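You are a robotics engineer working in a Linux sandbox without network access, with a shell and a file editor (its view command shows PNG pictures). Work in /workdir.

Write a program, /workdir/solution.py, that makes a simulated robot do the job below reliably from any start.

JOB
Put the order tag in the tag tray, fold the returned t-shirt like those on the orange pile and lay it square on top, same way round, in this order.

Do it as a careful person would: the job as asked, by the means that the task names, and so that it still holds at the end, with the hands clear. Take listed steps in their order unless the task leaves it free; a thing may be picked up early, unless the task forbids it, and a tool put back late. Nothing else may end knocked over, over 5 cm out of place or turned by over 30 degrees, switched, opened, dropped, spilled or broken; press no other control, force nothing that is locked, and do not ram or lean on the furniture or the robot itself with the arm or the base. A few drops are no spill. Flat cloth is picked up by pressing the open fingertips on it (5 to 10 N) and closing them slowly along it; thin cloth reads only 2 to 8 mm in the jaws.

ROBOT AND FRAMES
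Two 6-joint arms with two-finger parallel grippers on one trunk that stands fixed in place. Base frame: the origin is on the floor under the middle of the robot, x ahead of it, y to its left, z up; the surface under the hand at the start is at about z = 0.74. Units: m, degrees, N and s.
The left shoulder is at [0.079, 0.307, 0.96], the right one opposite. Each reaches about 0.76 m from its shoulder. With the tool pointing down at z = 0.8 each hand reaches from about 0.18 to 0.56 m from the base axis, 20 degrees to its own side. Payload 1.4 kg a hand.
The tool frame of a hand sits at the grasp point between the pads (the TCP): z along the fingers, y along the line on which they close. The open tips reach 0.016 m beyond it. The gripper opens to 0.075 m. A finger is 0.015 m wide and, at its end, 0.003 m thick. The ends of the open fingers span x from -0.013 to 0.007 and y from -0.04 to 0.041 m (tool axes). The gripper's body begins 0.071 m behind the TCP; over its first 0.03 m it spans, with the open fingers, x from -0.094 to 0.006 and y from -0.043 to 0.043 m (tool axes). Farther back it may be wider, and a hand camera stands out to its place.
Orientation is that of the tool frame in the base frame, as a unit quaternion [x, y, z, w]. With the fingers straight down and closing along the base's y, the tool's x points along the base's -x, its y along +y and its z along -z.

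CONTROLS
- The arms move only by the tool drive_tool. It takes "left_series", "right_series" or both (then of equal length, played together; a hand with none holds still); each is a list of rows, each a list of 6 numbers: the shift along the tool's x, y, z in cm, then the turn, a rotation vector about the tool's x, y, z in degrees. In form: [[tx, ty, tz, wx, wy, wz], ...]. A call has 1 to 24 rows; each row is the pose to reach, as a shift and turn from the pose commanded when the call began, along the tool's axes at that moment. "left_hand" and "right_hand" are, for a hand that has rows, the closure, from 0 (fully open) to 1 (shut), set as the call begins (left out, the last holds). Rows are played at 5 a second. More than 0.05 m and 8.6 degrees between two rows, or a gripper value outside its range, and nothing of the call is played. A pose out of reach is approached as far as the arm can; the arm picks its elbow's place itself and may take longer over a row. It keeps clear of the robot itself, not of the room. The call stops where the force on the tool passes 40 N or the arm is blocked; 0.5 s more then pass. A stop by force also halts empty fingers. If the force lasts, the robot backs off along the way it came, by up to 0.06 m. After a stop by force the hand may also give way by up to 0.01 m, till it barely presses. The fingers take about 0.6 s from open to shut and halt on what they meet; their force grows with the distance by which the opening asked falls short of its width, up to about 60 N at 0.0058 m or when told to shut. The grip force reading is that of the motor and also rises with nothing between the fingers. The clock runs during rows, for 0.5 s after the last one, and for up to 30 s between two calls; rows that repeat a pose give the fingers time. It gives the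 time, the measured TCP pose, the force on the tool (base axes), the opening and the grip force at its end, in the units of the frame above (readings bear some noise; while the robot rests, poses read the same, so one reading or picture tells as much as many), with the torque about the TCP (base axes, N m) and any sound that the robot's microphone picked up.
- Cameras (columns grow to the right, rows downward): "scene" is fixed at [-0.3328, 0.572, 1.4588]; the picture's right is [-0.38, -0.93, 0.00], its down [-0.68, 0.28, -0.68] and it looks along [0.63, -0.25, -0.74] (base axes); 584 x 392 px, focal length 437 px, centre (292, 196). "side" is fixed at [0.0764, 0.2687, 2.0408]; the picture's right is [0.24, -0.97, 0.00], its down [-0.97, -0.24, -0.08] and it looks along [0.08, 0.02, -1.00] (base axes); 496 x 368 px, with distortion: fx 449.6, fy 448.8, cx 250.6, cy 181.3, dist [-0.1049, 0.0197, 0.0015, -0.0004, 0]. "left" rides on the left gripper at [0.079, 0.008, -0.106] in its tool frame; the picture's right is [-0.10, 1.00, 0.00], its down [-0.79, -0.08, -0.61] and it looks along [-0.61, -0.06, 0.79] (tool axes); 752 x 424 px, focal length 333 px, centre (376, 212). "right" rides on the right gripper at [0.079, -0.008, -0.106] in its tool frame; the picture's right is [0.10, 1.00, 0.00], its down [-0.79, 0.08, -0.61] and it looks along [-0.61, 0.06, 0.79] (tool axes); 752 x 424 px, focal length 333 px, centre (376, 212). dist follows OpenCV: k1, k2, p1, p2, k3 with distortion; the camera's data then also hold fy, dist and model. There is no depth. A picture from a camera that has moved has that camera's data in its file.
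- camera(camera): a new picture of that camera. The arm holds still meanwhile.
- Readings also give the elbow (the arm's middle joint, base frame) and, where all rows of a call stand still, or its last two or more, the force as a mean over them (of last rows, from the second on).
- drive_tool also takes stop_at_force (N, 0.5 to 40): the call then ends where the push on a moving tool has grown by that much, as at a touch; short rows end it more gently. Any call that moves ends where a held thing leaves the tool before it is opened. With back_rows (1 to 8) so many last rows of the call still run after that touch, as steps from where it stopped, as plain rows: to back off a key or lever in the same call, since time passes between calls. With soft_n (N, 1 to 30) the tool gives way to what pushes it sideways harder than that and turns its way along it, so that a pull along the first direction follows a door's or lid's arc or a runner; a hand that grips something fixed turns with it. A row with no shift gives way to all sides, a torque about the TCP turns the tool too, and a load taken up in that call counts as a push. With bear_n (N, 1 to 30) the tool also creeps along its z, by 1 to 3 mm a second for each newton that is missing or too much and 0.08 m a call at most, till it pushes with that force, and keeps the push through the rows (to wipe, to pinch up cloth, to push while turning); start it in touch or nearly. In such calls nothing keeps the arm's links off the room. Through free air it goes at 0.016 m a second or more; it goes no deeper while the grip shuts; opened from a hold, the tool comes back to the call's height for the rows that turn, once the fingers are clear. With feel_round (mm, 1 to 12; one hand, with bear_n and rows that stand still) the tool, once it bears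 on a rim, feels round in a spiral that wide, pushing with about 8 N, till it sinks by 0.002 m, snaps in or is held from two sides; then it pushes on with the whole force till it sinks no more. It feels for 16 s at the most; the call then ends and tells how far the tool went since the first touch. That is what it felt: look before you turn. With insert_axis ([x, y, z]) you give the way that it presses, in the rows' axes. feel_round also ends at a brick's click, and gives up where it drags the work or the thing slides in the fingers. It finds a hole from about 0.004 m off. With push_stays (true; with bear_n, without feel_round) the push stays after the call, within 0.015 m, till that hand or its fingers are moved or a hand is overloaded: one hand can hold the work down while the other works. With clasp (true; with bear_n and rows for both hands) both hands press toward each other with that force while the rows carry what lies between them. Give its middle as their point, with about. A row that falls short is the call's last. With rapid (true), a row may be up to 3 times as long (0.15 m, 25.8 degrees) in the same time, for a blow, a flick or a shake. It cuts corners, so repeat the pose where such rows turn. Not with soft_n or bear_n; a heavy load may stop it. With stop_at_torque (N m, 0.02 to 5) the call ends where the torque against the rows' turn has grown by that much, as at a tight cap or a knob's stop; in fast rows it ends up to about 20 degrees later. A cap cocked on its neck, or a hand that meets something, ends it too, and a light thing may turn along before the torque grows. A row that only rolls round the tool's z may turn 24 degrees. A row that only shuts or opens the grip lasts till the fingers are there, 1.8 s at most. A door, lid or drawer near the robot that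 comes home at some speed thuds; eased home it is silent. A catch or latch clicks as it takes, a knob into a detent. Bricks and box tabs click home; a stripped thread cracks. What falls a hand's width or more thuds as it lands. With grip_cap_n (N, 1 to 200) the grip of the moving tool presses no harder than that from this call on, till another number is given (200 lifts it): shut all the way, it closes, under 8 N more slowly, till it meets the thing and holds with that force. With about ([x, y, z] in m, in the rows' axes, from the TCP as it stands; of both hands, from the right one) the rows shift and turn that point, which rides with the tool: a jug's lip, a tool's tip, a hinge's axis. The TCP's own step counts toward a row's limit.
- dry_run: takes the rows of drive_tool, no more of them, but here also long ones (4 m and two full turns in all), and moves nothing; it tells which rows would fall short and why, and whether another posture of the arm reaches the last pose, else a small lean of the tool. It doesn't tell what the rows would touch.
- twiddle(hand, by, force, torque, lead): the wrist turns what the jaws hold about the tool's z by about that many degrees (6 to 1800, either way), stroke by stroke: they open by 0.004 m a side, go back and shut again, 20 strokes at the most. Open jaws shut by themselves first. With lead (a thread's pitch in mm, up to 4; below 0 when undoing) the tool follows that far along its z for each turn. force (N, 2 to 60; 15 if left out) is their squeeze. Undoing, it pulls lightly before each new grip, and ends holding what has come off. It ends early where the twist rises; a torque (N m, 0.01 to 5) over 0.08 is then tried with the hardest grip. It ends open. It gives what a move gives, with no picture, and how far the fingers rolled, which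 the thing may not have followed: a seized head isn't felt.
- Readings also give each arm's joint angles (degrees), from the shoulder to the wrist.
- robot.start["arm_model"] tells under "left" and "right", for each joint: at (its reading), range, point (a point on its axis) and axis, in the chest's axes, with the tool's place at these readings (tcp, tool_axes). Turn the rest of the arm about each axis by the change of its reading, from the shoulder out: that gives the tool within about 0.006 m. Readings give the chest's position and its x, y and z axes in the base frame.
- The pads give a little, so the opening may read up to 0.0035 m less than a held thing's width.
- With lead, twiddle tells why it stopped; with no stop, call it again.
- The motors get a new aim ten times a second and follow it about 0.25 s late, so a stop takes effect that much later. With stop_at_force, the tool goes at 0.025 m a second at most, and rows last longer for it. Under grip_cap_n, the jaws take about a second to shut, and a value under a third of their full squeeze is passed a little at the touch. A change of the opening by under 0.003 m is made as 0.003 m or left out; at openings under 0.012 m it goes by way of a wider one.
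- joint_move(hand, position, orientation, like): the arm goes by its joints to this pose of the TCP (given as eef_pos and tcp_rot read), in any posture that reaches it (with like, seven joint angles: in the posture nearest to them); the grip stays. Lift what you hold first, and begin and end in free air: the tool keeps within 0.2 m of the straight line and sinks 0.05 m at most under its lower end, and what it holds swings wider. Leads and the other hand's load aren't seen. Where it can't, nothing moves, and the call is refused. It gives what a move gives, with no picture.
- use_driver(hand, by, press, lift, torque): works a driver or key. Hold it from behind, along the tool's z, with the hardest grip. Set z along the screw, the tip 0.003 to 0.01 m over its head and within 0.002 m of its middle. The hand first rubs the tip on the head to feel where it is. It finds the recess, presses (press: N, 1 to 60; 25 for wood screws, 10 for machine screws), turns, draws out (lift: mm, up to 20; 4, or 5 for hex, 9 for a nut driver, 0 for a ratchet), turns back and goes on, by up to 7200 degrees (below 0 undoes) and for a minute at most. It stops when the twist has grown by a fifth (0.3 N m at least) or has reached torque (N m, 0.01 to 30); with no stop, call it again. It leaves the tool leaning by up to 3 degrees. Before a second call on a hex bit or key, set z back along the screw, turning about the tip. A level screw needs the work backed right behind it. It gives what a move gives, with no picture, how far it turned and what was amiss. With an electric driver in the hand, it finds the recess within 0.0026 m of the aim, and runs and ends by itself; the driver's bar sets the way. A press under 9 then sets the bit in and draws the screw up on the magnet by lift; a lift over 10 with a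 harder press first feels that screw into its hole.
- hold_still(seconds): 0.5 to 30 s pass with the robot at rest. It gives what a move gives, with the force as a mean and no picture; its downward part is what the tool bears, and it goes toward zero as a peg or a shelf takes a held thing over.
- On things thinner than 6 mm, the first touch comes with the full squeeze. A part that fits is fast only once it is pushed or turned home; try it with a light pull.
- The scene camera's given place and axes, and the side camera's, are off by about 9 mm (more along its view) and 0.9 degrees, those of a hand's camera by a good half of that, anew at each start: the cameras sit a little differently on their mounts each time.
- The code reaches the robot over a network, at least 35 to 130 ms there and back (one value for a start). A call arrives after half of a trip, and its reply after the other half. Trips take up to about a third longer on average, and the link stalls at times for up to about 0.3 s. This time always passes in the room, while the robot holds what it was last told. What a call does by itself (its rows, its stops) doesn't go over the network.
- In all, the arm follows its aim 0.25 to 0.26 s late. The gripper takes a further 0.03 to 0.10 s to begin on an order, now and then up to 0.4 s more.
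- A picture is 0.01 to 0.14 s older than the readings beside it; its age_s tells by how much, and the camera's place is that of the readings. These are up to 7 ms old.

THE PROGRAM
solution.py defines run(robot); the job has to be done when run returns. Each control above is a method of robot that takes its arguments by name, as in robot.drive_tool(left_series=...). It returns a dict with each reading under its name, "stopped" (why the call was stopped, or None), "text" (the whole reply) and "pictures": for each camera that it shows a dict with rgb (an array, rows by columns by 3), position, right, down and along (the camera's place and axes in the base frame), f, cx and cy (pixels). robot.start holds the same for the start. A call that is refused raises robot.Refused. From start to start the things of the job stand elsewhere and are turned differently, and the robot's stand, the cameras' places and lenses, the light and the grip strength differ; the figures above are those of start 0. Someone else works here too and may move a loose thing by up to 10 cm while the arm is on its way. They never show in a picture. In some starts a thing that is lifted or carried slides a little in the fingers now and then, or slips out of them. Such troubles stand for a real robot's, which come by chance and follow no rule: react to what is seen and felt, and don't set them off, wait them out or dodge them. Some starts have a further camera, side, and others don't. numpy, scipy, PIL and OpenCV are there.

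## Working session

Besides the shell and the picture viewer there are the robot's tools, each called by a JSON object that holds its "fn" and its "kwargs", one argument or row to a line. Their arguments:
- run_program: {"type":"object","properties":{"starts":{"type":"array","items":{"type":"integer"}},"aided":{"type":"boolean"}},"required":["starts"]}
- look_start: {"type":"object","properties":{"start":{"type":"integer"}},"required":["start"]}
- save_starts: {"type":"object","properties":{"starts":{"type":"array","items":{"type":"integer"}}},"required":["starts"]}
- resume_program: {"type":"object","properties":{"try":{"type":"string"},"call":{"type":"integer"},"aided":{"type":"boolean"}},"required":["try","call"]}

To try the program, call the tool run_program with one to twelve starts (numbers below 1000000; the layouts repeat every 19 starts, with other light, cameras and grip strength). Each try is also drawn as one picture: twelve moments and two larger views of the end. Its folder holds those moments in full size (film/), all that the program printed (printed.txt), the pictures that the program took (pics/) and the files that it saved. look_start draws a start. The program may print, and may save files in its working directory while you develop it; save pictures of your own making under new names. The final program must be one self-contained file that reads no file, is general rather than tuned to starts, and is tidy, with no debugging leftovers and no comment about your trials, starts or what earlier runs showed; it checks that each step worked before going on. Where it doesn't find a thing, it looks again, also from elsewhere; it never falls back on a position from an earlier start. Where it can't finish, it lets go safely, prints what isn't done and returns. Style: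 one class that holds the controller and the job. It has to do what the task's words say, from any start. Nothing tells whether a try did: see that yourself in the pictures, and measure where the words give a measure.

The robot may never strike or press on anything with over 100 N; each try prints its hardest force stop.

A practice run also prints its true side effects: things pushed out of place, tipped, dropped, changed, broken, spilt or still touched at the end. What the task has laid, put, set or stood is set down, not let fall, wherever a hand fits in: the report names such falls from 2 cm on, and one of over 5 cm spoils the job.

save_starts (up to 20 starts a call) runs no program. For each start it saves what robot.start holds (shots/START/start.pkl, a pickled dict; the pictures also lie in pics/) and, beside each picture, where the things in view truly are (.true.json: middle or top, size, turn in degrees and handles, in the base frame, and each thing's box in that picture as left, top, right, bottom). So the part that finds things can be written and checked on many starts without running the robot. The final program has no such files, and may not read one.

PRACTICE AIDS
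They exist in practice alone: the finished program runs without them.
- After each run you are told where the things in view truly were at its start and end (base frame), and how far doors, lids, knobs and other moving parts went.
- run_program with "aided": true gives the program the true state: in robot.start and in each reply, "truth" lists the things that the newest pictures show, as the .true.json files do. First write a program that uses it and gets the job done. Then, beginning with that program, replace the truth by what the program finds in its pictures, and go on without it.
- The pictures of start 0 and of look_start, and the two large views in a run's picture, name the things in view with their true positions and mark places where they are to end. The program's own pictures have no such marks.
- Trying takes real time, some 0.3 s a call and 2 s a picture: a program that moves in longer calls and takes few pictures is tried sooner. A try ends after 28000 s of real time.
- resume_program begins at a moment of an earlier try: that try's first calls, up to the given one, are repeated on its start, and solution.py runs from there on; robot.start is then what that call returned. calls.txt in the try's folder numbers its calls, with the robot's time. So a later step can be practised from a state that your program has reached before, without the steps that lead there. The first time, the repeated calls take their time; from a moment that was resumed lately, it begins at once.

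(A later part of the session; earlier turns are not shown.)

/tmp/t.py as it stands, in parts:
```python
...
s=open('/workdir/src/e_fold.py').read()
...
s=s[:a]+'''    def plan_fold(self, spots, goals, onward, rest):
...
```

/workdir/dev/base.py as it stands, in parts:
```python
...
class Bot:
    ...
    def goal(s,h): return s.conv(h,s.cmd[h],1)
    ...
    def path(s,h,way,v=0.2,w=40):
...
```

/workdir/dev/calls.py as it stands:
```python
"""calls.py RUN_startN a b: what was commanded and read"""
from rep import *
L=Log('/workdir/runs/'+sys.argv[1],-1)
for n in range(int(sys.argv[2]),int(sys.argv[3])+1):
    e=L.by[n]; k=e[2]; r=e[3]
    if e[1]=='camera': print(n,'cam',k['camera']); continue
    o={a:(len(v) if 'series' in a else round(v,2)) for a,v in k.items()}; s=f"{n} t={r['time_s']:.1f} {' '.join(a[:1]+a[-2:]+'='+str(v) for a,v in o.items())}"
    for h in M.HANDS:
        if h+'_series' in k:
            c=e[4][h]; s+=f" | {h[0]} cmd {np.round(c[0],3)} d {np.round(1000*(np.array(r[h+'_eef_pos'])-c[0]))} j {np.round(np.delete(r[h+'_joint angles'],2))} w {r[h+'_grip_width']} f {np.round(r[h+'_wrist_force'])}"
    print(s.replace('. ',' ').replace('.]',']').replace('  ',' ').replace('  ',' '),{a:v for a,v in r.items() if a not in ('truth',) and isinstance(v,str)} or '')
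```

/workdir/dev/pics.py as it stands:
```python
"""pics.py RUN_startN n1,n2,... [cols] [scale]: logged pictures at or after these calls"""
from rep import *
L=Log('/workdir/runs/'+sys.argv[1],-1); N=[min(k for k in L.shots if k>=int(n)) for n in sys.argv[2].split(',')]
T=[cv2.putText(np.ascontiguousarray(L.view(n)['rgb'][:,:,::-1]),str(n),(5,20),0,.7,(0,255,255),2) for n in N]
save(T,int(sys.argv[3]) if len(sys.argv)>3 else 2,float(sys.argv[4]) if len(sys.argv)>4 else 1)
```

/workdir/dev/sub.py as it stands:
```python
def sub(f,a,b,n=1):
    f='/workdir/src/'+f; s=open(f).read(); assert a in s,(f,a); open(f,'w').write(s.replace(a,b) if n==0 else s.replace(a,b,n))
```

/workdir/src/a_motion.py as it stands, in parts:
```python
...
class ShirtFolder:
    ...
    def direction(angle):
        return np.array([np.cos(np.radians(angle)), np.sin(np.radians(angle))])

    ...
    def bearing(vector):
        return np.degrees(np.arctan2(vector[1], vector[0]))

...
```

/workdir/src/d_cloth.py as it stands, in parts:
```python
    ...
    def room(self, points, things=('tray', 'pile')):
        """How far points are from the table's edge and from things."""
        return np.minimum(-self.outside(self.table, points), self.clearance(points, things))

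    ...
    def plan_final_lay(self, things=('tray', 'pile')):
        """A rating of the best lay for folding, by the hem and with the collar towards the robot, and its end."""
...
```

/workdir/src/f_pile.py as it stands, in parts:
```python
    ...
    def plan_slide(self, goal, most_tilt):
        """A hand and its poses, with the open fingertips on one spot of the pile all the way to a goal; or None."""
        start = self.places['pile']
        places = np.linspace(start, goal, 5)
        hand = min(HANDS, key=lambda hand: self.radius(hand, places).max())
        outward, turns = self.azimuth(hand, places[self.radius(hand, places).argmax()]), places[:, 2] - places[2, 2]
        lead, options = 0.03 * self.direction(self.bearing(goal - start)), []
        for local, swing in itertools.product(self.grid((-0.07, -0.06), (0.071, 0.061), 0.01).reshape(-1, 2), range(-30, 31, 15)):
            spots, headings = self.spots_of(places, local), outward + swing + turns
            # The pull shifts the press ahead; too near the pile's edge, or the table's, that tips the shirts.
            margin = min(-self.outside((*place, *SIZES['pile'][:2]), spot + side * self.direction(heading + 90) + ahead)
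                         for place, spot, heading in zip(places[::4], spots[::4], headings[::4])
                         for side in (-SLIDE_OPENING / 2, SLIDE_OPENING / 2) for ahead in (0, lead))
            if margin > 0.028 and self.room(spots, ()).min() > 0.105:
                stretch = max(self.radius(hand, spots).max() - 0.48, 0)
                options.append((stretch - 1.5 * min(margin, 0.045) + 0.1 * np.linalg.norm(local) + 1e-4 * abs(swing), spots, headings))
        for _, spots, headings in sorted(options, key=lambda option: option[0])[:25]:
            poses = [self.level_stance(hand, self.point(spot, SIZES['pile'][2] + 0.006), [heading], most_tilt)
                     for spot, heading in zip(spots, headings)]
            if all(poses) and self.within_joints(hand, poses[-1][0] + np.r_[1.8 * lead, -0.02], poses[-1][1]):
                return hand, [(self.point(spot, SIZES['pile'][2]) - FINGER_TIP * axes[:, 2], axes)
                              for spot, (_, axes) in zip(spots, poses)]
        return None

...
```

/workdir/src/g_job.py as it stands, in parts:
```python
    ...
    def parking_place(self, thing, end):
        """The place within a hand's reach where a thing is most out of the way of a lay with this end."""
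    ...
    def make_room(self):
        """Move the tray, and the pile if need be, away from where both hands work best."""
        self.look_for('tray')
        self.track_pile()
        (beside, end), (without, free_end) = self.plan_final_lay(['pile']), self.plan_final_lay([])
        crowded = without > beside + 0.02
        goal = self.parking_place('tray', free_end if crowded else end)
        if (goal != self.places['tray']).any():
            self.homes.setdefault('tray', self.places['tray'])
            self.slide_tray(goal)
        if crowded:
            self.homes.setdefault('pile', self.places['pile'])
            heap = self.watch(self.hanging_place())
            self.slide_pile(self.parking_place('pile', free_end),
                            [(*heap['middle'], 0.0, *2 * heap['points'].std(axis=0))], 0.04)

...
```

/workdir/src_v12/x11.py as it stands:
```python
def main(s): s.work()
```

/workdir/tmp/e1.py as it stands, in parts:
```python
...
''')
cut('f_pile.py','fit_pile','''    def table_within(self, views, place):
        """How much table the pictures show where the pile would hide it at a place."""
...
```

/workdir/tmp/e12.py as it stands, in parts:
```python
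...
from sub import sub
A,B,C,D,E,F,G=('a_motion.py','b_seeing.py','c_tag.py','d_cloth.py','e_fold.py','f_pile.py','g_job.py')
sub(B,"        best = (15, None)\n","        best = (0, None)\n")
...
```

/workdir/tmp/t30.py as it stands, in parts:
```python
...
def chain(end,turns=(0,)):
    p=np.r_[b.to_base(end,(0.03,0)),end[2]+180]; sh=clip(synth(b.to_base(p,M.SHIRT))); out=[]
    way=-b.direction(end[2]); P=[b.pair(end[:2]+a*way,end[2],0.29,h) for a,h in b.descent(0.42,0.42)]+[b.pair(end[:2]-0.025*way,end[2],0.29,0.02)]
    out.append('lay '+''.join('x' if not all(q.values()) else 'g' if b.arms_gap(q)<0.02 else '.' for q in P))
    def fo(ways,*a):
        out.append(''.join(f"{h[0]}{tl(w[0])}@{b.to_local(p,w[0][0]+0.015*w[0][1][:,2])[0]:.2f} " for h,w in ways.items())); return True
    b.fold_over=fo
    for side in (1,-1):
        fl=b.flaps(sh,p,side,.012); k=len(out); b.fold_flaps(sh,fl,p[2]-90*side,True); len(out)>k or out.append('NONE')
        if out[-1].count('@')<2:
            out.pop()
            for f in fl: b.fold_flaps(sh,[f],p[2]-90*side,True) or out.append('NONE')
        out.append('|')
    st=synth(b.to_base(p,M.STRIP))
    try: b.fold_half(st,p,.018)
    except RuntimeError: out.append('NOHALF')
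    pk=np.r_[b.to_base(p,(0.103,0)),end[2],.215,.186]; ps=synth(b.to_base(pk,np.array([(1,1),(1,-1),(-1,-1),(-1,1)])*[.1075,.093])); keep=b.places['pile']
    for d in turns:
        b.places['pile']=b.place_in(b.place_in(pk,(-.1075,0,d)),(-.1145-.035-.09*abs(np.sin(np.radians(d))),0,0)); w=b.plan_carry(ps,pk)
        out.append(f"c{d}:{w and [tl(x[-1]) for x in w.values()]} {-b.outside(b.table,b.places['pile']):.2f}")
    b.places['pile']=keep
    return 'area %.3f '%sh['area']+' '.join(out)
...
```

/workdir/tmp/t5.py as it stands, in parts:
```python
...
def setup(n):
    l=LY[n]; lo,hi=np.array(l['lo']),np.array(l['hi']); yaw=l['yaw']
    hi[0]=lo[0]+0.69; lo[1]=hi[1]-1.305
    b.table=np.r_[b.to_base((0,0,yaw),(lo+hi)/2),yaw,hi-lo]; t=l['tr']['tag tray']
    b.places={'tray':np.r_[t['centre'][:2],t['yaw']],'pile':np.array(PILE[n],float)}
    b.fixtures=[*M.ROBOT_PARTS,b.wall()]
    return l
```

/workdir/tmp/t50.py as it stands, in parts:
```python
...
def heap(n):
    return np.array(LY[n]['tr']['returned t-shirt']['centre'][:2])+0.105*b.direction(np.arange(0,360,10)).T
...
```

```bash
cd /workdir/dev && sed -i 's/b.fold_half(st,p,.018)/b.fold_half(st,p,0)/' ../tmp/t30.py && cat > ../tmp/t93.py <<'E'
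import sys; sys.path.insert(0,'/workdir/tmp')
from t30 import *
for n in map(int,sys.argv[1:]):
    setup(n); b.homes={}; t=time.time()
    (be,end),(wo,free)=b.plan_final_lay(['pile']),b.plan_final_lay([]); cr=wo>be+.02
    b.places['tray']=b.parking_place('tray',free if cr else end)
    if cr: b.places['pile']=b.parking_place('pile',free)
    r,end=b.plan_final_lay(); print(n,'crowded' if cr else '',round(r,3),end,chain(end),round(time.time()-t),flush=True)
E
(OMP_NUM_THREADS=1 python ../tmp/t93.py 0 1 2 3 4 5 6 7 8 9 > ../tmp/o1.txt 2>&1 &  OMP_NUM_THREADS=1 python ../tmp/t93.py 10 11 12 13 14 15 16 17 18 > ../tmp/o2.txt 2>&1; wait); cat ../tmp/o1.txt ../tmp/o2.txt
```

```text
0 crowded -0.005 [  0.66   0.12 -20.  ] area 0.144 lay ........x l4@0.32 r36@0.03  | l36@0.05  l4@0.32  | l20@0.41 r28@0.41  c0:[20, 23] 0.19 12
1  -0.011 [ 0.66 -0.12 20.  ] area 0.141 lay ........x r36@0.05  r4@0.32  | l36@0.03 r20@0.27  | l28@0.41 r20@0.41  c0:[23, 20] 0.15 9
2  0.004 [0.63 0.   0.  ] area 0.144 lay ......... l36@0.32 r36@0.03  | l36@0.02 r36@0.32  | l20@0.41 r4@0.41  c0:[4, 26] 0.13 9
3  -0.002 [0.67 0.   0.  ] area 0.144 lay ......... l36@0.32 r36@0.07  | l36@0.06 r36@0.32  | l28@0.41 r36@0.41  c0:[20, 18] 0.07 12
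4  0.004 [0.63 0.   0.  ] area 0.144 lay ......... l36@0.32 r36@0.03  | l36@0.02 r36@0.32  | l20@0.41 r4@0.41  c0:[4, 26] 0.08 10
5  0.004 [0.63 0.   0.  ] area 0.144 lay ......... l36@0.32 r36@0.03  | l36@0.02 r36@0.32  | l20@0.41 r4@0.41  c0:[4, 26] 0.08 10
6  -0.02 [ 0.64 -0.15 20.  ] area 0.137 lay ......... r36@0.03  r4@0.32  | l36@0.03 r36@0.25  | l20@0.41 r28@0.41  c0:[29, 28] 0.12 7
7 crowded -0.008 [  0.66   0.12 -20.  ] area 0.143 lay ........x l12@0.30 r36@0.03  | l36@0.05  l4@0.32  | l20@0.41 r28@0.41  c0:[20, 23] 0.18 11
8  0.003 [ 0.63  0.03 -5.  ] area 0.143 lay ......... l36@0.33 r36@0.03  | l36@0.02  l4@0.33  | l36@0.41 r12@0.41  c0:[17, 28] 0.08 14
9  -0.001 [0.66 0.   0.  ] area 0.144 lay ......... l36@0.32 r36@0.05  | l36@0.06 r36@0.32  | l28@0.41 r36@0.41  c0:[16, 28] 0.07 10
10  0.003 [0.63 0.01 0.  ] area 0.144 lay ......... l36@0.32 r36@0.05  | l36@0.02 r36@0.32  | l4@0.41 r20@0.41  c0:[4, 27] 0.07 12
11  0.004 [0.63 0.   0.  ] area 0.144 lay ......... l36@0.32 r36@0.03  | l36@0.02 r36@0.32  | l20@0.41 r4@0.41  c0:[4, 26] 0.10 10
12  0.004 [0.63 0.   0.  ] area 0.144 lay ......... l36@0.32 r36@0.03  | l36@0.02 r36@0.32  | l20@0.41 r4@0.41  c0:[4, 26] 0.09 10
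13  0.004 [0.63 0.   0.  ] area 0.144 lay ......... l36@0.32 r36@0.03  | l36@0.02 r36@0.32  | l20@0.41 r4@0.41  c0:[4, 26] 0.09 9
14  0.004 [0.63 0.   0.  ] area 0.144 lay ......... l36@0.32 r36@0.03  | l36@0.02 r36@0.32  | l20@0.41 r4@0.41  c0:[4, 26] 0.09 9
15  0.004 [0.63 0.   0.  ] area 0.144 lay ......... l36@0.32 r36@0.03  | l36@0.02 r36@0.32  | l20@0.41 r4@0.41  c0:[4, 26] 0.12 9
16  0.004 [0.63 0.   0.  ] area 0.144 lay ......... l36@0.32 r36@0.03  | l36@0.02 r36@0.32  | l20@0.41 r4@0.41  c0:[4, 26] 0.12 9
17  0.004 [0.63 0.   0.  ] area 0.144 lay ......... l36@0.32 r36@0.05  | l36@0.02 r36@0.32  | l20@0.41 r4@0.41  c0:[4, 26] 0.12 11
18  0.001 [0.65 0.   0.  ] area 0.144 lay ......... l36@0.32 r36@0.05  | l36@0.04 r36@0.32  | l36@0.41 r36@0.41  c0:[20, 20] 0.08 10
```

```bash
cd /workdir && grep -vE "shirt area|pinch|grasp|width|^\[[0-9]+\] t=[0-9/]+ lay|SETDOWN|fetch" runs/041_start76/trace.txt | cut -c1-300 | head -24; echo; grep -vE "shirt area|pinch|grasp|width|^\[[0-9]+\] t=[0-9/]+ lay|SETDOWN|fetch" runs/041_start83/trace.txt | cut -c1-300 | head -50; cat tmp/t50.py
```

```text
[0] t=0/0 STEP survey
[49] t=55/132 STEP put_tag_in_tray
[77] t=100/167 STEP fold_and_pile
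[85] t=108/175 pile guess [ 0.648  0.027 20.807] seen [ 0.646  0.03  22.972] [ 0.654  0.029 21.   ] [[1.0, -6.0, 2.0], [6.0, 2.0, -1.0]]
[97] t=121/188 pile to [ 0.46   0.66  22.972]
[107] t=156/230 STOP stopped in row 4 (right hand): the force on the tool passed its limit at 40 N (the readings are from after the stop); the commanded pose is now the measured one
[107] t=156/230 SHORT right cmd [ 0.599 -0.017  0.756] read [ 0.636 -0.107  0.757] 1.286 [0.6, 0.5, 0.7]
[112] t=161/234 pile guess [ 0.646  0.03  22.972] seen [ 0.646  0.03  22.974] [ 0.654  0.029 21.   ] [[1.0, -6.0, 2.0], [6.0, 2.0, -1.0]]
[125] t=192/279 pile guess [ 0.644  0.083 -1.741] seen [ 0.642  0.082 -4.699] [ 0.651  0.077 -6.   ] [[-0.0, -8.0, 1.0], [4.0, -4.0, -1.0]]
[184] t=246/451 drag left [0.567 0.088 0.812] [0.515 0.432 0.813] tilt [22, 12, 6, 2, 4] [9, 14, 19, 20, 21, 22, 23, 20, 17, 19, 21, 22, 23, 23, 24, 24, 23, 24, 26, 17, 16, 14, 17, 16, 17, 20, 21, 22, 23, 23, 23, 24, 24, 23, 24, 25, 23, 25, 24, 23, 23, 23, 25, 24, 24, 24, 23, 24, 23, 23, 25, 24, 24,
[188] t=251/458 pile guess [ 0.58   0.423 22.944] seen [  0.569   0.411 -18.819] [  0.579   0.403 -19.   ] [[74.0, -79.0, 1.0], [83.0, -77.0, -1.0]]
[206] t=269/547 drag left [0.524 0.405 0.813] [0.429 0.625 0.813] tilt [4, 2, 2, 4, 8] [5, 7, 12, 18, 20, 22, 21, 18, 16, 20, 18, 19, 18, 6]
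[210] t=273/553 pile guess [0.522 0.537 2.68 ] seen [ 0.496  0.536 -2.371] [  0.615   0.315 -21.   ] [[-165.0, 182.0, 18.0], [19.0, -2.0, 0.0]]
[234] t=297/587 drag left [0.445 0.518 0.813] [0.42  0.621 0.813] tilt [0, 0, 0, 2, 6] [0, 1, 0, 0, 1, 1, 3, 9, 16, 19, 22, 24, 23, 22, 20, 19, 21, 23, 22, 22]
[238] t=302/592 pile guess [ 0.468  0.64  22.947] seen [0.456 0.651 8.247] [  0.615   0.315 -21.   ] [[-247.0, 280.0, 29.0], [19.0, -2.0, 0.0]]
[238] t=302/592 SLID True [-4.0000e-03 -9.0000e-03 -1.4725e+01]
[265] t=336/633 SHORT left cmd [0.677 0.209 0.764] read [0.7   0.214 0.793] 6.272 [-6.2, 1.1, 20.6]
[268] t=340/638 EMPTY ['left']
[272] t=343/645 SHORT left cmd [0.667 0.221 0.747] read [0.702 0.212 0.787] 11.456 [0.1, -0.1, 21.3]
[274] t=346/650 EMPTY ['left']
[278] t=350/657 STOP stopped in row 1 (left hand): the force on the tool passed its limit at 41 N (the readings are from after the stop); the commanded pose is now the measured one
[278] t=350/657 SHORT left cmd [0.682 0.226 0.749] read [0.676 0.193 0.78 ] 8.282 [-4.9, -1.0, 12.3]
[280] t=352/661 EMPTY ['left']
[283] t=356/668 STOP stopped in row 1 (left hand): the force on the tool changed by as much as was asked; the commanded pose now lies on the row's line, as far along as the tool got

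[0] t=0/0 STEP survey
[49] t=58/149 STEP put_tag_in_tray
[77] t=103/181 STEP fold_and_pile
[85] t=112/189 pile guess [6.6800e-01 5.1000e-02 7.7853e+01] seen [6.5100e-01 4.8000e-02 7.8444e+01] [6.61e-01 6.50e-02 7.70e+01] [[1.0, -10.0, 2.0], [6.0, -5.0, -1.0]]
[97] t=125/202 pile to [ 0.46   0.66  78.444]
[123] t=163/272 drag left [0.596 0.068 0.811] [0.57  0.38  0.813] tilt [30, 22, 16, 14, 12] [6, 13, 16, 22, 20, 14, 16, 16, 18, 19, 20, 21, 20, 23, 21, 23, 23, 22, 24, 24, 22, 22]
[127] t=167/276 pile guess [ 0.625  0.362 78.444] seen [ 0.624  0.359 66.295] [ 0.634  0.374 66.   ] [[-1.0, -10.0, 1.0], [3.0, -3.0, -1.0]]
[154] t=196/338 drag left [0.59  0.342 0.812] [0.432 0.635 0.813] tilt [18, 10, 4, 2, 8] [5, 12, 14, 23, 22, 20, 20, 18, 19, 20, 22, 26, 22, 24, 26, 22, 24, 22, 24, 23, 22, 21, 22]
[158] t=201/344 pile guess [ 0.466  0.653 78.432] seen [ 0.463  0.664 77.364] [ 0.468  0.676 77.   ] [[-4.0, -13.0, 2.0], [-2.0, -8.0, -1.0]]
[158] t=201/344 SLID True [ 0.003  0.004 -1.08 ]
[367] t=547/1731 FLAT [6.74000e-01 1.01000e-01 1.51363e+02]
[440] t=658/2065 STRIP
[466] t=699/2198 PACKET False [  0.608   0.159 -24.211   0.201   0.194] out 0.013 sun [-0.052 -0.014  1.693]
[491] t=733/2305 PACKET True [  0.547   0.185 -29.792   0.203   0.192] out 0.01 sun [-5.200e-02 -1.000e-03 -1.487e+00]
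[495] t=737/2309 pile guess [ 0.463  0.664 77.364] seen [ 0.462  0.663 77.545] [ 0.468  0.676 77.   ] [[-4.0, -13.0, 2.0], [-2.0, -8.0, -1.0]]
[495] t=737/2309 pile to [  0.329   0.31  -29.792]
[527] t=771/2366 drag left [0.434 0.626 0.813] [0.305 0.347 0.813] tilt [8, 0, 0, 0, 0] [4, 8, 16, 20, 21, 22, 21, 21, 22, 21, 24, 24, 23, 24, 24, 23, 27, 24, 23, 27, 22, 24, 21, 23, 23, 20, 22, 21]
[543] t=786/2382 pile guess [  0.33    0.383 -29.685] seen [5.06000e-01 1.93000e-01 3.31892e+02] [ 0.35   0.345 19.   ] [[-0.0, -7.0, 2.0], [2.0, -1.0, 0.0]]
[568] t=812/2568 SHORT left cmd [0.322 0.305 0.748] read [0.399 0.283 0.759] 18.72 [11.5, -7.0, 21.8]
[570] t=815/2597 SHORT left cmd [0.398 0.283 0.839] read [0.346 0.295 0.82 ] 18.565 [0.9, 0.0, -0.6]
[570] t=815/2597 drag left [0.506 0.193 0.813] [0.329 0.31  0.813] tilt [0, 0, 0, 0, 0] [0, 1, 0, 1, 0, 1, 1, 2, 5, 10, 15, 22, 22, 24, 22, 22, 24, 22, 22, 22, 23, 22, 22]
[574] t=819/2617 pile guess [4.05000e-01 2.76000e-01 3.29462e+02] seen [3.97000e-01 2.77000e-01 3.16163e+02] [ 0.293  0.404 32.   ] [[-16.0, -8.0, 1.0], [-14.0, -7.0, -3.0]]
[591] t=845/2685 pile guess [3.41000e-01 2.20000e-01 3.16163e+02] seen [3.86000e-01 2.69000e-01 3.20791e+02] [ 0.287  0.401 22.   ] [[-14.0, -7.0, 7.0], [-12.0, -7.0, 4.0]]
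[609] t=868/2723 pile guess [3.36000e-01 2.07000e-01 3.20791e+02] seen [3.59000e-01 2.46000e-01 3.33978e+02] [ 0.287  0.401 22.   ] [[-14.0, -7.0, 7.0], [-12.0, -7.0, 4.0]]
[623] t=887/2757 pile guess [3.70000e-01 3.14000e-01 3.49776e+02] seen [3.8100e-01 2.8100e-01 3.3151e+02] [ 0.287  0.401 22.   ] [[-14.0, -7.0, 7.0], [-12.0, -7.0, 4.0]]
[637] t=907/2788 pile guess [3.32000e-01 2.20000e-01 3.29365e+02] seen [3.64000e-01 2.56000e-01 3.25511e+02] [ 0.282  0.402 17.   ] [[-9.0, -11.0, 12.0], [-7.0, -10.0, 9.0]]
[650] t=926/2814 pile guess [3.33000e-01 2.25000e-01 3.23375e+02] seen [3.64000e-01 2.53000e-01 3.23193e+02] [ 0.282  0.402 17.   ] [[-9.0, -11.0, 12.0], [-7.0, -10.0, 9.0]]
[663] t=944/2847 pile guess [3.33000e-01 2.24000e-01 3.21057e+02] seen [3.66000e-01 2.53000e-01 3.22397e+02] [ 0.282  0.402 17.   ] [[-9.0, -11.0, 12.0], [-7.0, -10.0, 9.0]]
[691] t=971/3086 drag left [0.366 0.253 0.813] [0.329 0.31  0.813] tilt [0, 0, 0, 0, 0] [2, 0, 2, 2, 2, 2, 3, 3, 8, 16, 23, 27, 22, 24, 22, 24, 21, 22, 10, 24, 24, 19, 25, 18]
[695] t=975/3107 pile guess [3.260e-01 3.100e-01 3.302e+02] seen [3.22000e-01 3.11000e-01 3.45787e+02] [ 0.269  0.456 30.   ] [[-23.0, -10.0, 10.0], [-24.0, -9.0, 7.0]]
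[695] t=975/3108 SLID True [-8.00000e-03  1.00000e-03  3.75579e+02]
[703] t=985/3166 pile guess [3.22000e-01 3.11000e-01 3.45787e+02] seen [3.46000e-01 3.19000e-01 3.37336e+02] [ 0.27   0.457 30.   ] [[-24.0, -10.0, 10.0], [-25.0, -10.0, 7.0]]
[711] t=997/3220 EMPTY ['left', 'right']
[717] t=1003/3246 EMPTY ['left', 'right']
[723] t=1010/3276 EMPTY ['left', 'right']
[753] t=1046/3364 PACKET False [  0.278   0.453 -45.123   0.156   0.249] out 0.031 sun [-0.039 -0.031  2.155]
[753] t=1046/3364 FAILED RuntimeError('the t-shirt does not lie square on the pile')
[755] t=1048/3365 STEP fold_and_pile
[763] t=1055/3373 pile guess [3.46000e-01 3.19000e-01 3.37336e+02] seen [3.37000e-01 3.17000e-01 3.43933e+02] [ 0.273  0.457 30.   ] [[-26.0, -8.0, 9.0], [-27.0, -9.0, 7.0]]
[787] t=1082/3404 pile to [  0.42    0.7   343.933]
[811] t=1107/3545 STOP stopped in row 2 (left hand): the force on the tool passed its limit at 48 N (the readings are from after the stop); the commanded pose is now the measured one
[811] t=1107/3545 SHORT left cmd [0.555 0.327 0.727] read [0.49  0.327 0.764] 15.675 [-5.3, 0.2, 2.6]
[813] t=1110/3557 drag left [0.328 0.32  0.813] [0.51  0.323 0.813] tilt [0, 0, 0, 0, 0] [1, 1, 0, 0, 0, 0, 0, 1, 2, 6, 21, 17, 14, 14, 14, 17, 19, 18, 19, 22, 19, 3]
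[817] t=1114/3561 pile guess [4.84000e-01 3.22000e-01 3.43197e+02] seen [4.68000e-01 3.07000e-01 3.50759e+02] [ 0.273  0.457 30.   ] [[-26.0, -8.0, 9.0], [-27.0, -9.0, 7.0]]
[841] t=1140/3677 STOP stopped in row 2 (left hand): the force on the tool passed its limit at 50 N (the readings are from after the stop); the commanded pose is now the measured one
[841] t=1140/3677 SHORT left cmd [0.544 0.462 0.737] read [0.522 0.449 0.773] 6.909 [3.4, -0.6, 12.2]
[843] t=1142/3690 drag left [0.407 0.306 0.813] [0.5   0.433 0.813] tilt [0, 0, 0, 0, 0] [1, 1, 0, 1, 1, 0, 1, 1, 2, 3, 11, 22, 21, 22, 20, 19, 16, 20, 20, 20, 20, 12]
[847] t=1146/3693 pile guess [  0.575   0.433 351.555] seen [  0.551   0.413 332.052] [ 0.273  0.457 30.   ] [[-26.0, -8.0, 9.0], [-27.0, -9.0, 7.0]]
[862] t=1176/3732 pile guess [  0.569   0.431 316.579] seen [  0.589   0.411 315.902] [ 0.273  0.457 30.   ] [[-26.0, -8.0, 9.0], [-27.0, -9.0, 7.0]]
[897] t=1213/3945 drag left [0.552 0.388 0.813] [0.398 0.663 0.813] tilt [8, 4, 2, 4, 8] [1, 0, -1, 1, 0, 0, 1, 4, 5, 11, 16, 20, 24, 20, 21, 22, 23, 20, 22, 21, 21, 24, 20, 24, 21, 22, 21, 24, 21, 20, 20]
import sys; sys.path.insert(0,'/workdir/tmp')
from t25 import *
def heap(n):
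    return np.array(LY[n]['tr']['returned t-shirt']['centre'][:2])+0.105*b.direction(np.arange(0,360,10)).T
T=[]; rng=np.random.default_rng(1)
for n in map(int,sys.argv[2:]):
    t=time.time(); setup(n); b.sizes=dict(M.SIZES); im,px,box=draw(n); home=b.places['pile'].copy(); log=[]; col=[(0,0,255)]
    def plan(g,mt):
        r=M.ShirtFolder.plan_slide(b,g,mt)
        if r: b.last=g.copy()
        return r
    def drag(h,way):
        log.append('D%s%d/%d'%(h[0],100*np.linalg.norm((b.last-b.places['pile'])[:2]),max(map(tl,way)))); cv2.line(im,px(b.places['pile'][:2]),px(b.last[:2]),col[0],2); b.places['pile']=b.last+rng.normal(size=3)*[.008,.008,5]; box((*b.last,.229,.189),col[0])
    def push(move):
        place=b.places['pile']; contact,normal=b.to_base(place,move[:2]),place[2]+move[2]
        stroke,back=b.to_base((0,0,place[2]),move[3:5]),-0.03*b.direction(normal)
        for hand in sorted(M.HANDS,key=lambda h:-b.push_margin(h,place,move)):
            poses=b.push_poses([contact+back,contact,contact+1.1*stroke],normal,lambda p,q,r:b.reaches(hand,*p) and b.reaches(hand,*q) and b.reaches(hand,*r,['tray']))
            if poses and b.lean(hand,poses[0][0]+0.09*M.UP,poses[0][1]):
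                k=np.sqrt(np.linalg.norm(stroke)/.05)
                b.places['pile']=b.pushed(place,move)+k*rng.normal(size=3)*[.006,.006,4]; log.append(hand[0]+str(round(100*np.linalg.norm(stroke)))); cv2.circle(im,px(b.places['pile'][:2]),2,col[0],-1); return True
        log.append('x'); return False
    def outlook(*a):
        t=time.time(); o=M.ShirtFolder.push_outlook(b,*a); log.append('[%.3f %ds]'%(o(b.places['pile'][None])[0],time.time()-t)); return o
    b.plan_slide=plan; b.drag_pile=drag; b.track_pile=lambda *a:None; b.push_pile=push; b.push_outlook=outlook
    r=b.plan_final_lay([]); q=b.plan_final_lay(['pile']); cr=r[0]>q[0]+.02
    b.places['tray']=b.parking_place('tray',r[1] if cr else q[1]); box(b.box_of('tray'),(255,0,0))
    if cr:
        H=heap(n); cv2.polylines(im,[px(H)],True,(0,120,255),1); col[0]=(255,0,255)
        log.append('park %s |'%b.slide_pile(b.parking_place('pile',r[1]),[(*(H.max(0)+H.min(0))/2,0.,*np.ptp(H,axis=0)*.5)],.04)); col[0]=(0,0,255)
    end=b.plan_final_lay()[1]; p=np.r_[b.to_base(end,(0.025,0)),end[2]+180]
    pk=np.r_[b.to_base(p,(0.1,0)),end[2],.215,.186]; box(pk,(0,180,0)); ps=synth(b.to_base(pk,np.array([(1,1),(1,-1),(-1,-1),(-1,1)])*[.1075,.093]))
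    g=b.place_in(pk,(-.257,0,0)); ok=b.slide_pile(g,[pk]); box((*b.places['pile'],.229,.189),(0,0,120)); log.append('front %s %.3f'%(ok,b.miss(b.places['pile'],g))); w=b.plan_carry(ps,pk); log.append('carry %s |'%(w and [tl(x[-1]) for x in w.values()]))
    b.sizes['pile']=(.212,.182,.08); col[0]=(0,150,0); ok=b.slide_pile(home); log.append('home %s %.3f'%(ok,b.miss(b.places['pile'],home)))
    print(n,' '.join(log),round(time.time()-t),flush=True); T.append(im)
save(T,5,0.8,sys.argv[1])
```

```bash
cd /workdir && ls runs/041_start76 runs/041_start83 runs/041_start83/film; python -c "
import cv2,numpy as np
a=[cv2.imread(f'runs/041_start{s}/pics/000_scene.png') for s in (76,83,77,82)]
h=max(x.shape[0] for x in a); cv2.imwrite('tmp/m.png',np.vstack([np.hstack(a[:2]),np.hstack(a[2:])]))"
```

```text
runs/041_start76:
calls.txt
film
film.png
log.pkl
pics
printed.txt
solution.py
trace.txt

runs/041_start83:
calls.txt
film
film.png
log.pkl
pics
printed.txt
solution.py
trace.txt

runs/041_start83/film:
00_0s.png
01_89s.png
02_170s.png
03_307s.png
04_519s.png
05_621s.png
06_858s.png
07_1069s.png
08_1334s.png
09_1394s.png
10_1464s.png
11_1528s.png
```

View /workdir/tmp/m.png

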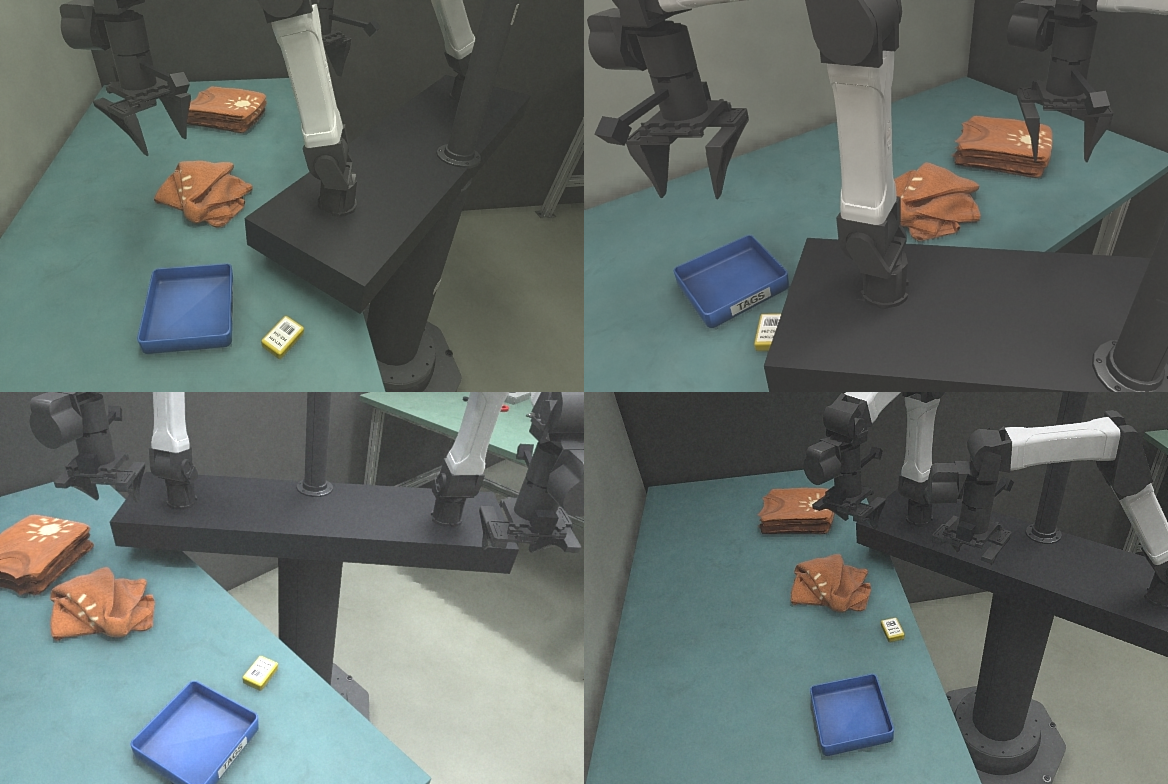

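```bash
cd /workdir/dev && python pics.py 041_start76 96,123,125,186,188,208 3 0.7; python calls.py 041_start76 126 184 | cut -c1-130 | awk 'NR%3==1'
```

```text
126 t=194.8 rid=1 les=5 lnd=0.2 | l cmd [0.566 0.084 0.845] d [-1 -1 -0] j [23 60 45 54 95 19] w 0.0601 f [-4 2 -2] {'stops so far
129 t=197.5 les=1 | l cmd [0.567 0.085 0.802] d [-2 0 10] j [23 60 52 46 95 19] w 0.0599 f [-0 -0 14] {'stops so far': '1, the har
132 t=199.8 les=1 | l cmd [0.566 0.085 0.793] d [-2 0 16] j [23 61 52 46 95 19] w 0.0599 f [-7 2 21] {'stops so far': '1, the hard
135 t=202.8 les=2 | l cmd [0.557 0.145 0.793] d [ 15 -31 21] j [18 54 66 34 87 17] w 0.0591 f [-2 -7 20] {'stops so far': '1, the 
138 t=205.9 les=2 | l cmd [0.546 0.204 0.787] d [ 32 -31 24] j [11 54 65 38 85 15] w 0.0589 f [ 1 -9 21] {'stops so far': '1, the 
141 t=208.9 les=2 | l cmd [0.531 0.262 0.787] d [ 41 -32 25] j [ 4 53 67 40 83 13] w 0.0589 f [ 4 -9 23] {'stops so far': '1, the 
144 t=211.8 les=2 | l cmd [0.515 0.32 0.789] d [ 41 -30 22] j [-3 53 66 45 81 11] w 0.0588 f [ 5 -9 23] {'stops so far': '1, the h
147 t=214.7 les=2 | l cmd [0.5 0.379 0.794] d [ 10 -15 13] j [-11 54 65 56 85 8] w 0.0602 f [ 1 -3 17] {'stops so far': '1, the ha
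150 t=217.6 les=2 | l cmd [0.511 0.438 0.782] d [-14 -28 15] j [-17 61 54 66 82 5] w 0.0603 f [-5 -5 17] {'stops so far': '1, the 
153 t=220.3 les=1 | l cmd [0.536 0.476 0.771] d [-30 -38 23] j [-20 78 23 84 82 4] w 0.0606 f [-5 -8 20] {'stops so far': '1, the 
156 t=222.9 les=1 | l cmd [0.534 0.483 0.766] d [-28 -43 26] j [-21 81 17 87 80 3] w 0.0608 f [-4 -7 23] {'stops so far': '1, the 
159 t=225.2 les=1 | l cmd [0.534 0.484 0.764] d [-28 -44 27] j [-21 82 16 88 80 3] w 0.0608 f [-3 -6 24] {'stops so far': '1, the 
162 t=227.5 les=1 | l cmd [0.534 0.483 0.764] d [-29 -42 26] j [-21 82 16 88 80 3] w 0.0605 f [-4 -6 24] {'stops so far': '1, the 
165 t=229.8 les=1 | l cmd [0.535 0.482 0.765] d [-29 -41 26] j [-21 81 18 87 80 3] w 0.0603 f [-2 -2 25] {'stops so far': '1, the 
168 t=232.2 les=1 | l cmd [0.535 0.48 0.765] d [-30 -39 25] j [-21 80 21 85 80 3] w 0.0603 f [-4 -3 23] {'stops so far': '1, the h
171 t=234.5 les=1 | l cmd [0.536 0.477 0.765] d [-31 -36 26] j [-21 78 23 84 81 3] w 0.0603 f [-2 -2 24] {'stops so far': '1, the 
174 t=236.9 les=1 | l cmd [0.537 0.475 0.767] d [-32 -34 25] j [-21 78 23 84 82 4] w 0.0603 f [-6 -2 23] {'stops so far': '1, the 
177 t=239.2 les=1 | l cmd [0.538 0.473 0.766] d [-33 -32 26] j [-21 79 21 85 82 4] w 0.0602 f [-5 -2 23] {'stops so far': '1, the 
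180 t=241.5 les=1 | l cmd [0.538 0.472 0.767] d [-33 -32 24] j [-20 79 21 85 83 4] w 0.0602 f [-4 -2 24] {'stops so far': '1, the 
183 t=244.5 les=4 | l cmd [0.504 0.44 0.767] d [-4 -6 21] j [-19 59 60 58 87 6] w 0.0596 f [-2 4 30] {'stops so far': '1, the hard
```

View /workdir/tmp/m.png

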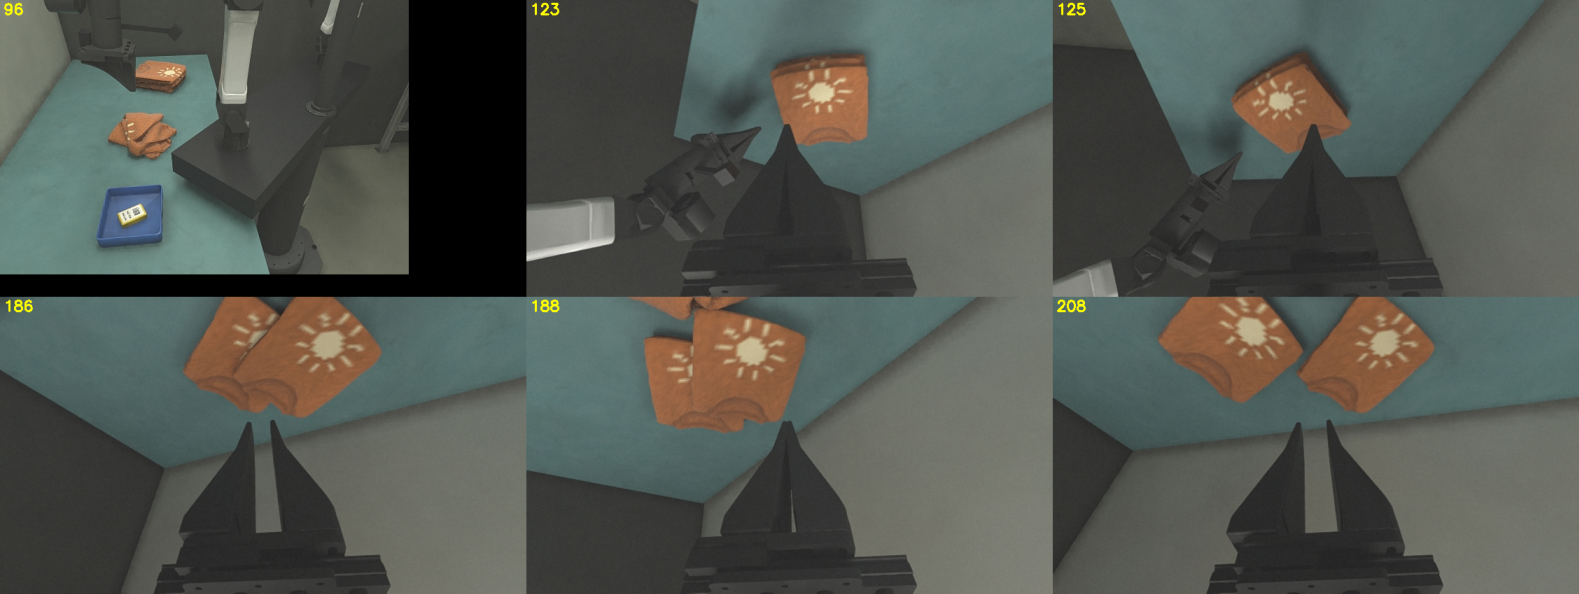

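```bash
cd /workdir && cat > tmp/t94.py <<'E'
import re,glob,numpy as np
A=lambda s:np.array(s.replace(',',' ').split(),float)
for d in sorted(glob.glob('/workdir/runs/03[7-9]_start*')+glob.glob('/workdir/runs/04*_start*')):
    try: T=[l for l in open(d+'/trace.txt') if ' drag ' in l or 'pile guess' in l]
    except: continue
    for i,l in enumerate(T):
        if ' drag ' not in l or i==0 or i+1>=len(T): continue
        m=re.search(r'drag (\w+) \[(.*?)\] \[(.*?)\] tilt (\[.*?\]) (\[.*\])',l); 
        P=[re.search(r'guess \[(.*?)\] seen \[(.*?)\] \[(.*?)\] (\[\[.*\]\])',T[j]) for j in (i-1,i+1)]
        if not m or not all(P): continue
        a,b=A(m[2])[:2],A(m[3])[:2]; c=A(P[0][3]); run=np.linalg.norm(b-a); u=(b-a)/run; off=a-c[:2]
        lat=off[0]*u[1]-off[1]*u[0]; sh=np.array(eval(P[1][4]))[0]-np.array(eval(P[0][4]))[0]
        print(d[-11:],m[1][0],'run %.2f lat %.3f ahead %.3f prod %.3f'%(run,lat,off@u,abs(lat)*run),'turn ask %.0f got %.0f'%((A(P[1][1])[2]-A(P[0][2])[2]+180)%360-180,(A(P[1][3])[2]-c[2]+180)%360-180),'short %.3f'%((A(P[1][1])[:2]-A(P[1][2])[:2])@u),'shear',sh,m[4],len(eval(m[5])))
E
python tmp/t94.py
```

```text
037_start60 r run 0.45 lat -0.048 ahead 0.011 prod 0.021 turn ask 6 got 3 short -0.047 shear [ 5. -4.  1.] [20, 0, 0, 0, 0] 15
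037_start60 r run 0.16 lat -0.027 ahead -0.003 prod 0.005 turn ask -6 got -6 short -0.002 shear [ 0. -1.  1.] [0, 0, 0, 0, 0] 15
037_start64 l run 0.29 lat -0.074 ahead -0.010 prod 0.021 turn ask -5 got -8 short 0.001 shear [-3. -1.  1.] [22, 18, 14, 14, 14] 21
037_start64 l run 0.41 lat -0.062 ahead -0.017 prod 0.025 turn ask -4 got -4 short -0.000 shear [-1. -4.  0.] [20, 12, 4, 2, 10] 30
037_start66 r run 0.29 lat -0.006 ahead -0.004 prod 0.002 turn ask 1 got 5 short -0.002 shear [2. 3. 0.] [16, 4, 0, 0, 0] 23
037_start66 r run 0.43 lat -0.124 ahead 0.058 prod 0.054 turn ask 85 got 0 short 0.045 shear [1. 0. 0.] [22, 8, 0, 0, 0] 36
037_start68 r run 0.34 lat -0.070 ahead 0.020 prod 0.024 turn ask 36 got 16 short -0.019 shear [  7. -11.  -1.] [8, 0, 0, 0, 0] 23
037_start70 r run 0.36 lat -0.012 ahead 0.027 prod 0.004 turn ask -4 got 0 short -0.047 shear [ 3. -3.  0.] [22, 4, 0, 0, 0] 12
037_start70 r run 0.32 lat 0.010 ahead -0.007 prod 0.003 turn ask 10 got 13 short 0.001 shear [4. 7. 0.] [14, 0, 0, 0, 0] 25
037_start75 r run 0.43 lat -0.021 ahead 0.023 prod 0.009 turn ask -27 got -23 short -0.010 shear [6. 5. 1.] [22, 2, 0, 0, 0] 31
041_start76 l run 0.35 lat -0.081 ahead 0.023 prod 0.028 turn ask 28 got -13 short 0.010 shear [ 74. -71.   0.] [22, 12, 6, 2, 4] 55
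041_start76 l run 0.24 lat -0.050 ahead 0.024 prod 0.012 turn ask 21 got -2 short -0.009 shear [-239.  261.   17.] [4, 2, 2, 4, 8] 14
041_start76 l run 0.11 lat -0.117 ahead 0.237 prod 0.012 turn ask 25 got 0 short -0.014 shear [-82.  98.  11.] [0, 0, 0, 2, 6] 20
041_start78 r run 0.28 lat -0.019 ahead 0.001 prod 0.005 turn ask -26 got -22 short 0.001 shear [ 6. -6.  1.] [2, 0, 0, 0, 0] 21
041_start78 r run 0.20 lat -0.010 ahead -0.007 prod 0.002 turn ask -4 got -7 short -0.008 shear [-1. -7.  0.] [0, 0, 0, 0, 0] 16
041_start81 r run 0.37 lat 0.008 ahead -0.012 prod 0.003 turn ask 21 got 25 short 0.002 shear [ 13. -17.  -2.] [12, 0, 0, 0, 0] 25
041_start81 r run 0.17 lat 0.029 ahead -0.008 prod 0.005 turn ask -3 got -1 short -0.004 shear [ 0. -3.  0.] [0, 0, 0, 0, 0] 14
041_start83 l run 0.31 lat -0.065 ahead 0.008 prod 0.020 turn ask 0 got -11 short 0.003 shear [-2.  0. -1.] [30, 22, 16, 14, 12] 22
041_start83 l run 0.33 lat -0.054 ahead -0.007 prod 0.018 turn ask 12 got 11 short -0.011 shear [-3. -3.  1.] [18, 10, 4, 2, 8] 23
041_start83 l run 0.31 lat 0.010 ahead 0.060 prod 0.003 turn ask -107 got -58 short -0.099 shear [4. 6. 0.] [8, 0, 0, 0, 0] 28
041_start83 l run 0.21 lat -0.041 ahead -0.214 prod 0.009 turn ask -2 got 13 short -0.007 shear [-16.  -1.  -1.] [0, 0, 0, 0, 0] 23
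041_start83 l run 0.07 lat -0.011 ahead -0.171 prod 0.001 turn ask 8 got 13 short -0.003 shear [-14.   1.  -2.] [0, 0, 0, 0, 0] 24
041_start83 l run 0.18 lat 0.138 ahead 0.053 prod 0.025 turn ask -1 got 0 short 0.016 shear [0. 0. 0.] [0, 0, 0, 0, 0] 22
041_start83 l run 0.16 lat 0.197 ahead -0.043 prod 0.031 turn ask 1 got 0 short 0.030 shear [0. 0. 0.] [0, 0, 0, 0, 0] 22
041_start83 l run 0.32 lat 0.210 ahead -0.197 prod 0.066 turn ask 28 got 0 short -0.018 shear [0. 0. 0.] [8, 4, 2, 4, 8] 31
041_start89 r run 0.36 lat -0.049 ahead 0.023 prod 0.017 turn ask -3 got -3 short -0.049 shear [ 0. -4.  0.] [20, 2, 0, 0, 0] 12
041_start89 r run 0.30 lat -0.013 ahead -0.000 prod 0.004 turn ask 3 got 4 short -0.006 shear [3. 1. 0.] [6, 0, 0, 0, 0] 22
041_start89 r run 0.18 lat -0.011 ahead -0.009 prod 0.002 turn ask -1 got -5 short -0.013 shear [-2. -5.  1.] [0, 0, 0, 0, 0] 19
041_start94 r run 0.42 lat -0.025 ahead -0.000 prod 0.011 turn ask -25 got -25 short -0.009 shear [ 7. -5.  1.] [22, 2, 0, 0, 0] 27
041_start94 r run 0.18 lat -0.007 ahead -0.019 prod 0.001 turn ask 4 got -3 short -0.007 shear [-1. -5.  0.] [0, 0, 0, 0, 0] 14
```

```bash
cd /workdir/dev && python - <<'E'
from sub import sub
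sub('f_pile.py','''            if margin > 0.028 and self.room(spots, ()).min() > 0.105:
''','''            # A pull beside the middle turns the pile one way; to turn it the other way as well would shear it.
            lever = (spots[0] - start[:2]) @ self.direction(self.bearing(goal - start) - 90)
            if margin > 0.028 and self.room(spots, ()).min() > 0.105 and lever * (goal[2] - start[2]) > -1.0:
''')
sub('g_job.py',"*2 * heap['points'].std(axis=0))","*3 * heap['points'].std(axis=0))")
E
cd .. && ./mk.sh src/x11.py && sed -i 's/np.ptp(H,axis=0)\*.5)/np.ptp(H,axis=0)*.75)/' tmp/t50.py && cd dev && (OMP_NUM_THREADS=1 timeout 560 python ../tmp/t50.py a 0 7 1 6 2 3 4 5 8 9 > ../tmp/o1.txt 2>&1 &  OMP_NUM_THREADS=1 timeout 560 python ../tmp/t50.py b 10 11 12 13 14 15 16 17 18 > ../tmp/o2.txt 2>&1; wait); cat ../tmp/o1.txt ../tmp/o2.txt
```

```text
0 [0.133 9s] r8 Dl38/30 Dl21/16 park True | Dl42/12 front True 0.006 carry [20, 29] | Dl13/0 [0.022 5s] l8 l8 l8 l2 r4 r4 home True 0.010 55
7 [0.430 6s] l4 r4 l2 r8 Dl30/30 Dl32/22 park True | Dl46/14 front True 0.012 carry [4, 25] | Dl13/0 [0.021 6s] l8 l8 l2 l8 home True 0.016 110
1 Dr20/0 Dr22/0 front True 0.010 carry [24, 20] | Dr27/0 Dr16/0 home True 0.008 5
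6 Dr30/0 Dr23/0 front True 0.013 carry [27, 20] | Dr22/0 Dr29/0 home True 0.008 5
2 Dr29/4 Dr19/0 front True 0.010 carry [12, 22] | Dr38/0 [0.014 3s] r4 r2 home True 0.009 11
3 Dr34/20 Dr15/0 Dr18/0 front True 0.005 carry [20, 17] | Dr36/0 Dr15/0 [0.017 3s] r8 r4 r4 r4 home True 0.009 15
4 Dr37/22 Dr20/0 front True 0.016 carry [23, 24] | Dr37/0 Dr10/0 [0.015 3s] r2 r4 home True 0.015 14
5 Dr42/20 Dr18/0 [0.048 0s] r4 l5 front True 0.018 carry [25, 25] | Dr41/0 Dr16/0 [0.014 3s] r2 r2 home True 0.015 16
8 Dr22/0 Dr19/0 front True 0.010 carry [25, 12] | Dr38/0 [0.022 3s] l2 home True 0.020 10
9 Dr30/12 Dr20/0 [0.012 0s] r2 front True 0.004 carry [14, 28] | Dr34/0 Dr11/0 home True 0.016 8
10 Dr27/14 Dr20/0 front True 0.015 carry [4, 25] | Dr23/0 Dr19/0 home True 0.006 12
11 Dr48/22 Dr18/0 front True 0.007 carry [4, 25] | Dr45/0 Dr10/0 [0.016 6s] r8 r8 r2 home True 0.020 18
12 Dr39/20 Dr17/0 front True 0.015 carry [24, 4] | Dr37/0 Dr6/0 [0.015 4s] r4 r8 home True 0.015 19
13 Dr38/22 Dr8/0 Dr16/0 front True 0.012 carry [28, 4] | Dr32/0 Dr14/0 [0.015 4s] r8 Dr8/8 [0.008 3s] r4 home True 0.008 34
14 Dr31/0 Dr18/0 front True 0.008 carry [5, 23] | Dr47/0 [0.020 3s] home True 0.020 11
15 Dr47/4 Dr15/0 front True 0.006 carry [4, 22] | Dr54/0 [0.015 4s] r4 r8 home True 0.018 13
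16 Dr35/10 Dr18/0 front True 0.013 carry [22, 12] | Dr52/0 home True 0.017 7
17 Dr25/0 Dr20/0 front True 0.007 carry [5, 23] | Dr40/0 home True 0.005 7
18 Dr31/22 Dr14/0 Dr19/0 [0.033 0s] r4 l4 l2 front True 0.009 carry [19, 21] | Dr33/0 Dr11/0 [0.017 5s] r8 r8 home True 0.015 29
```

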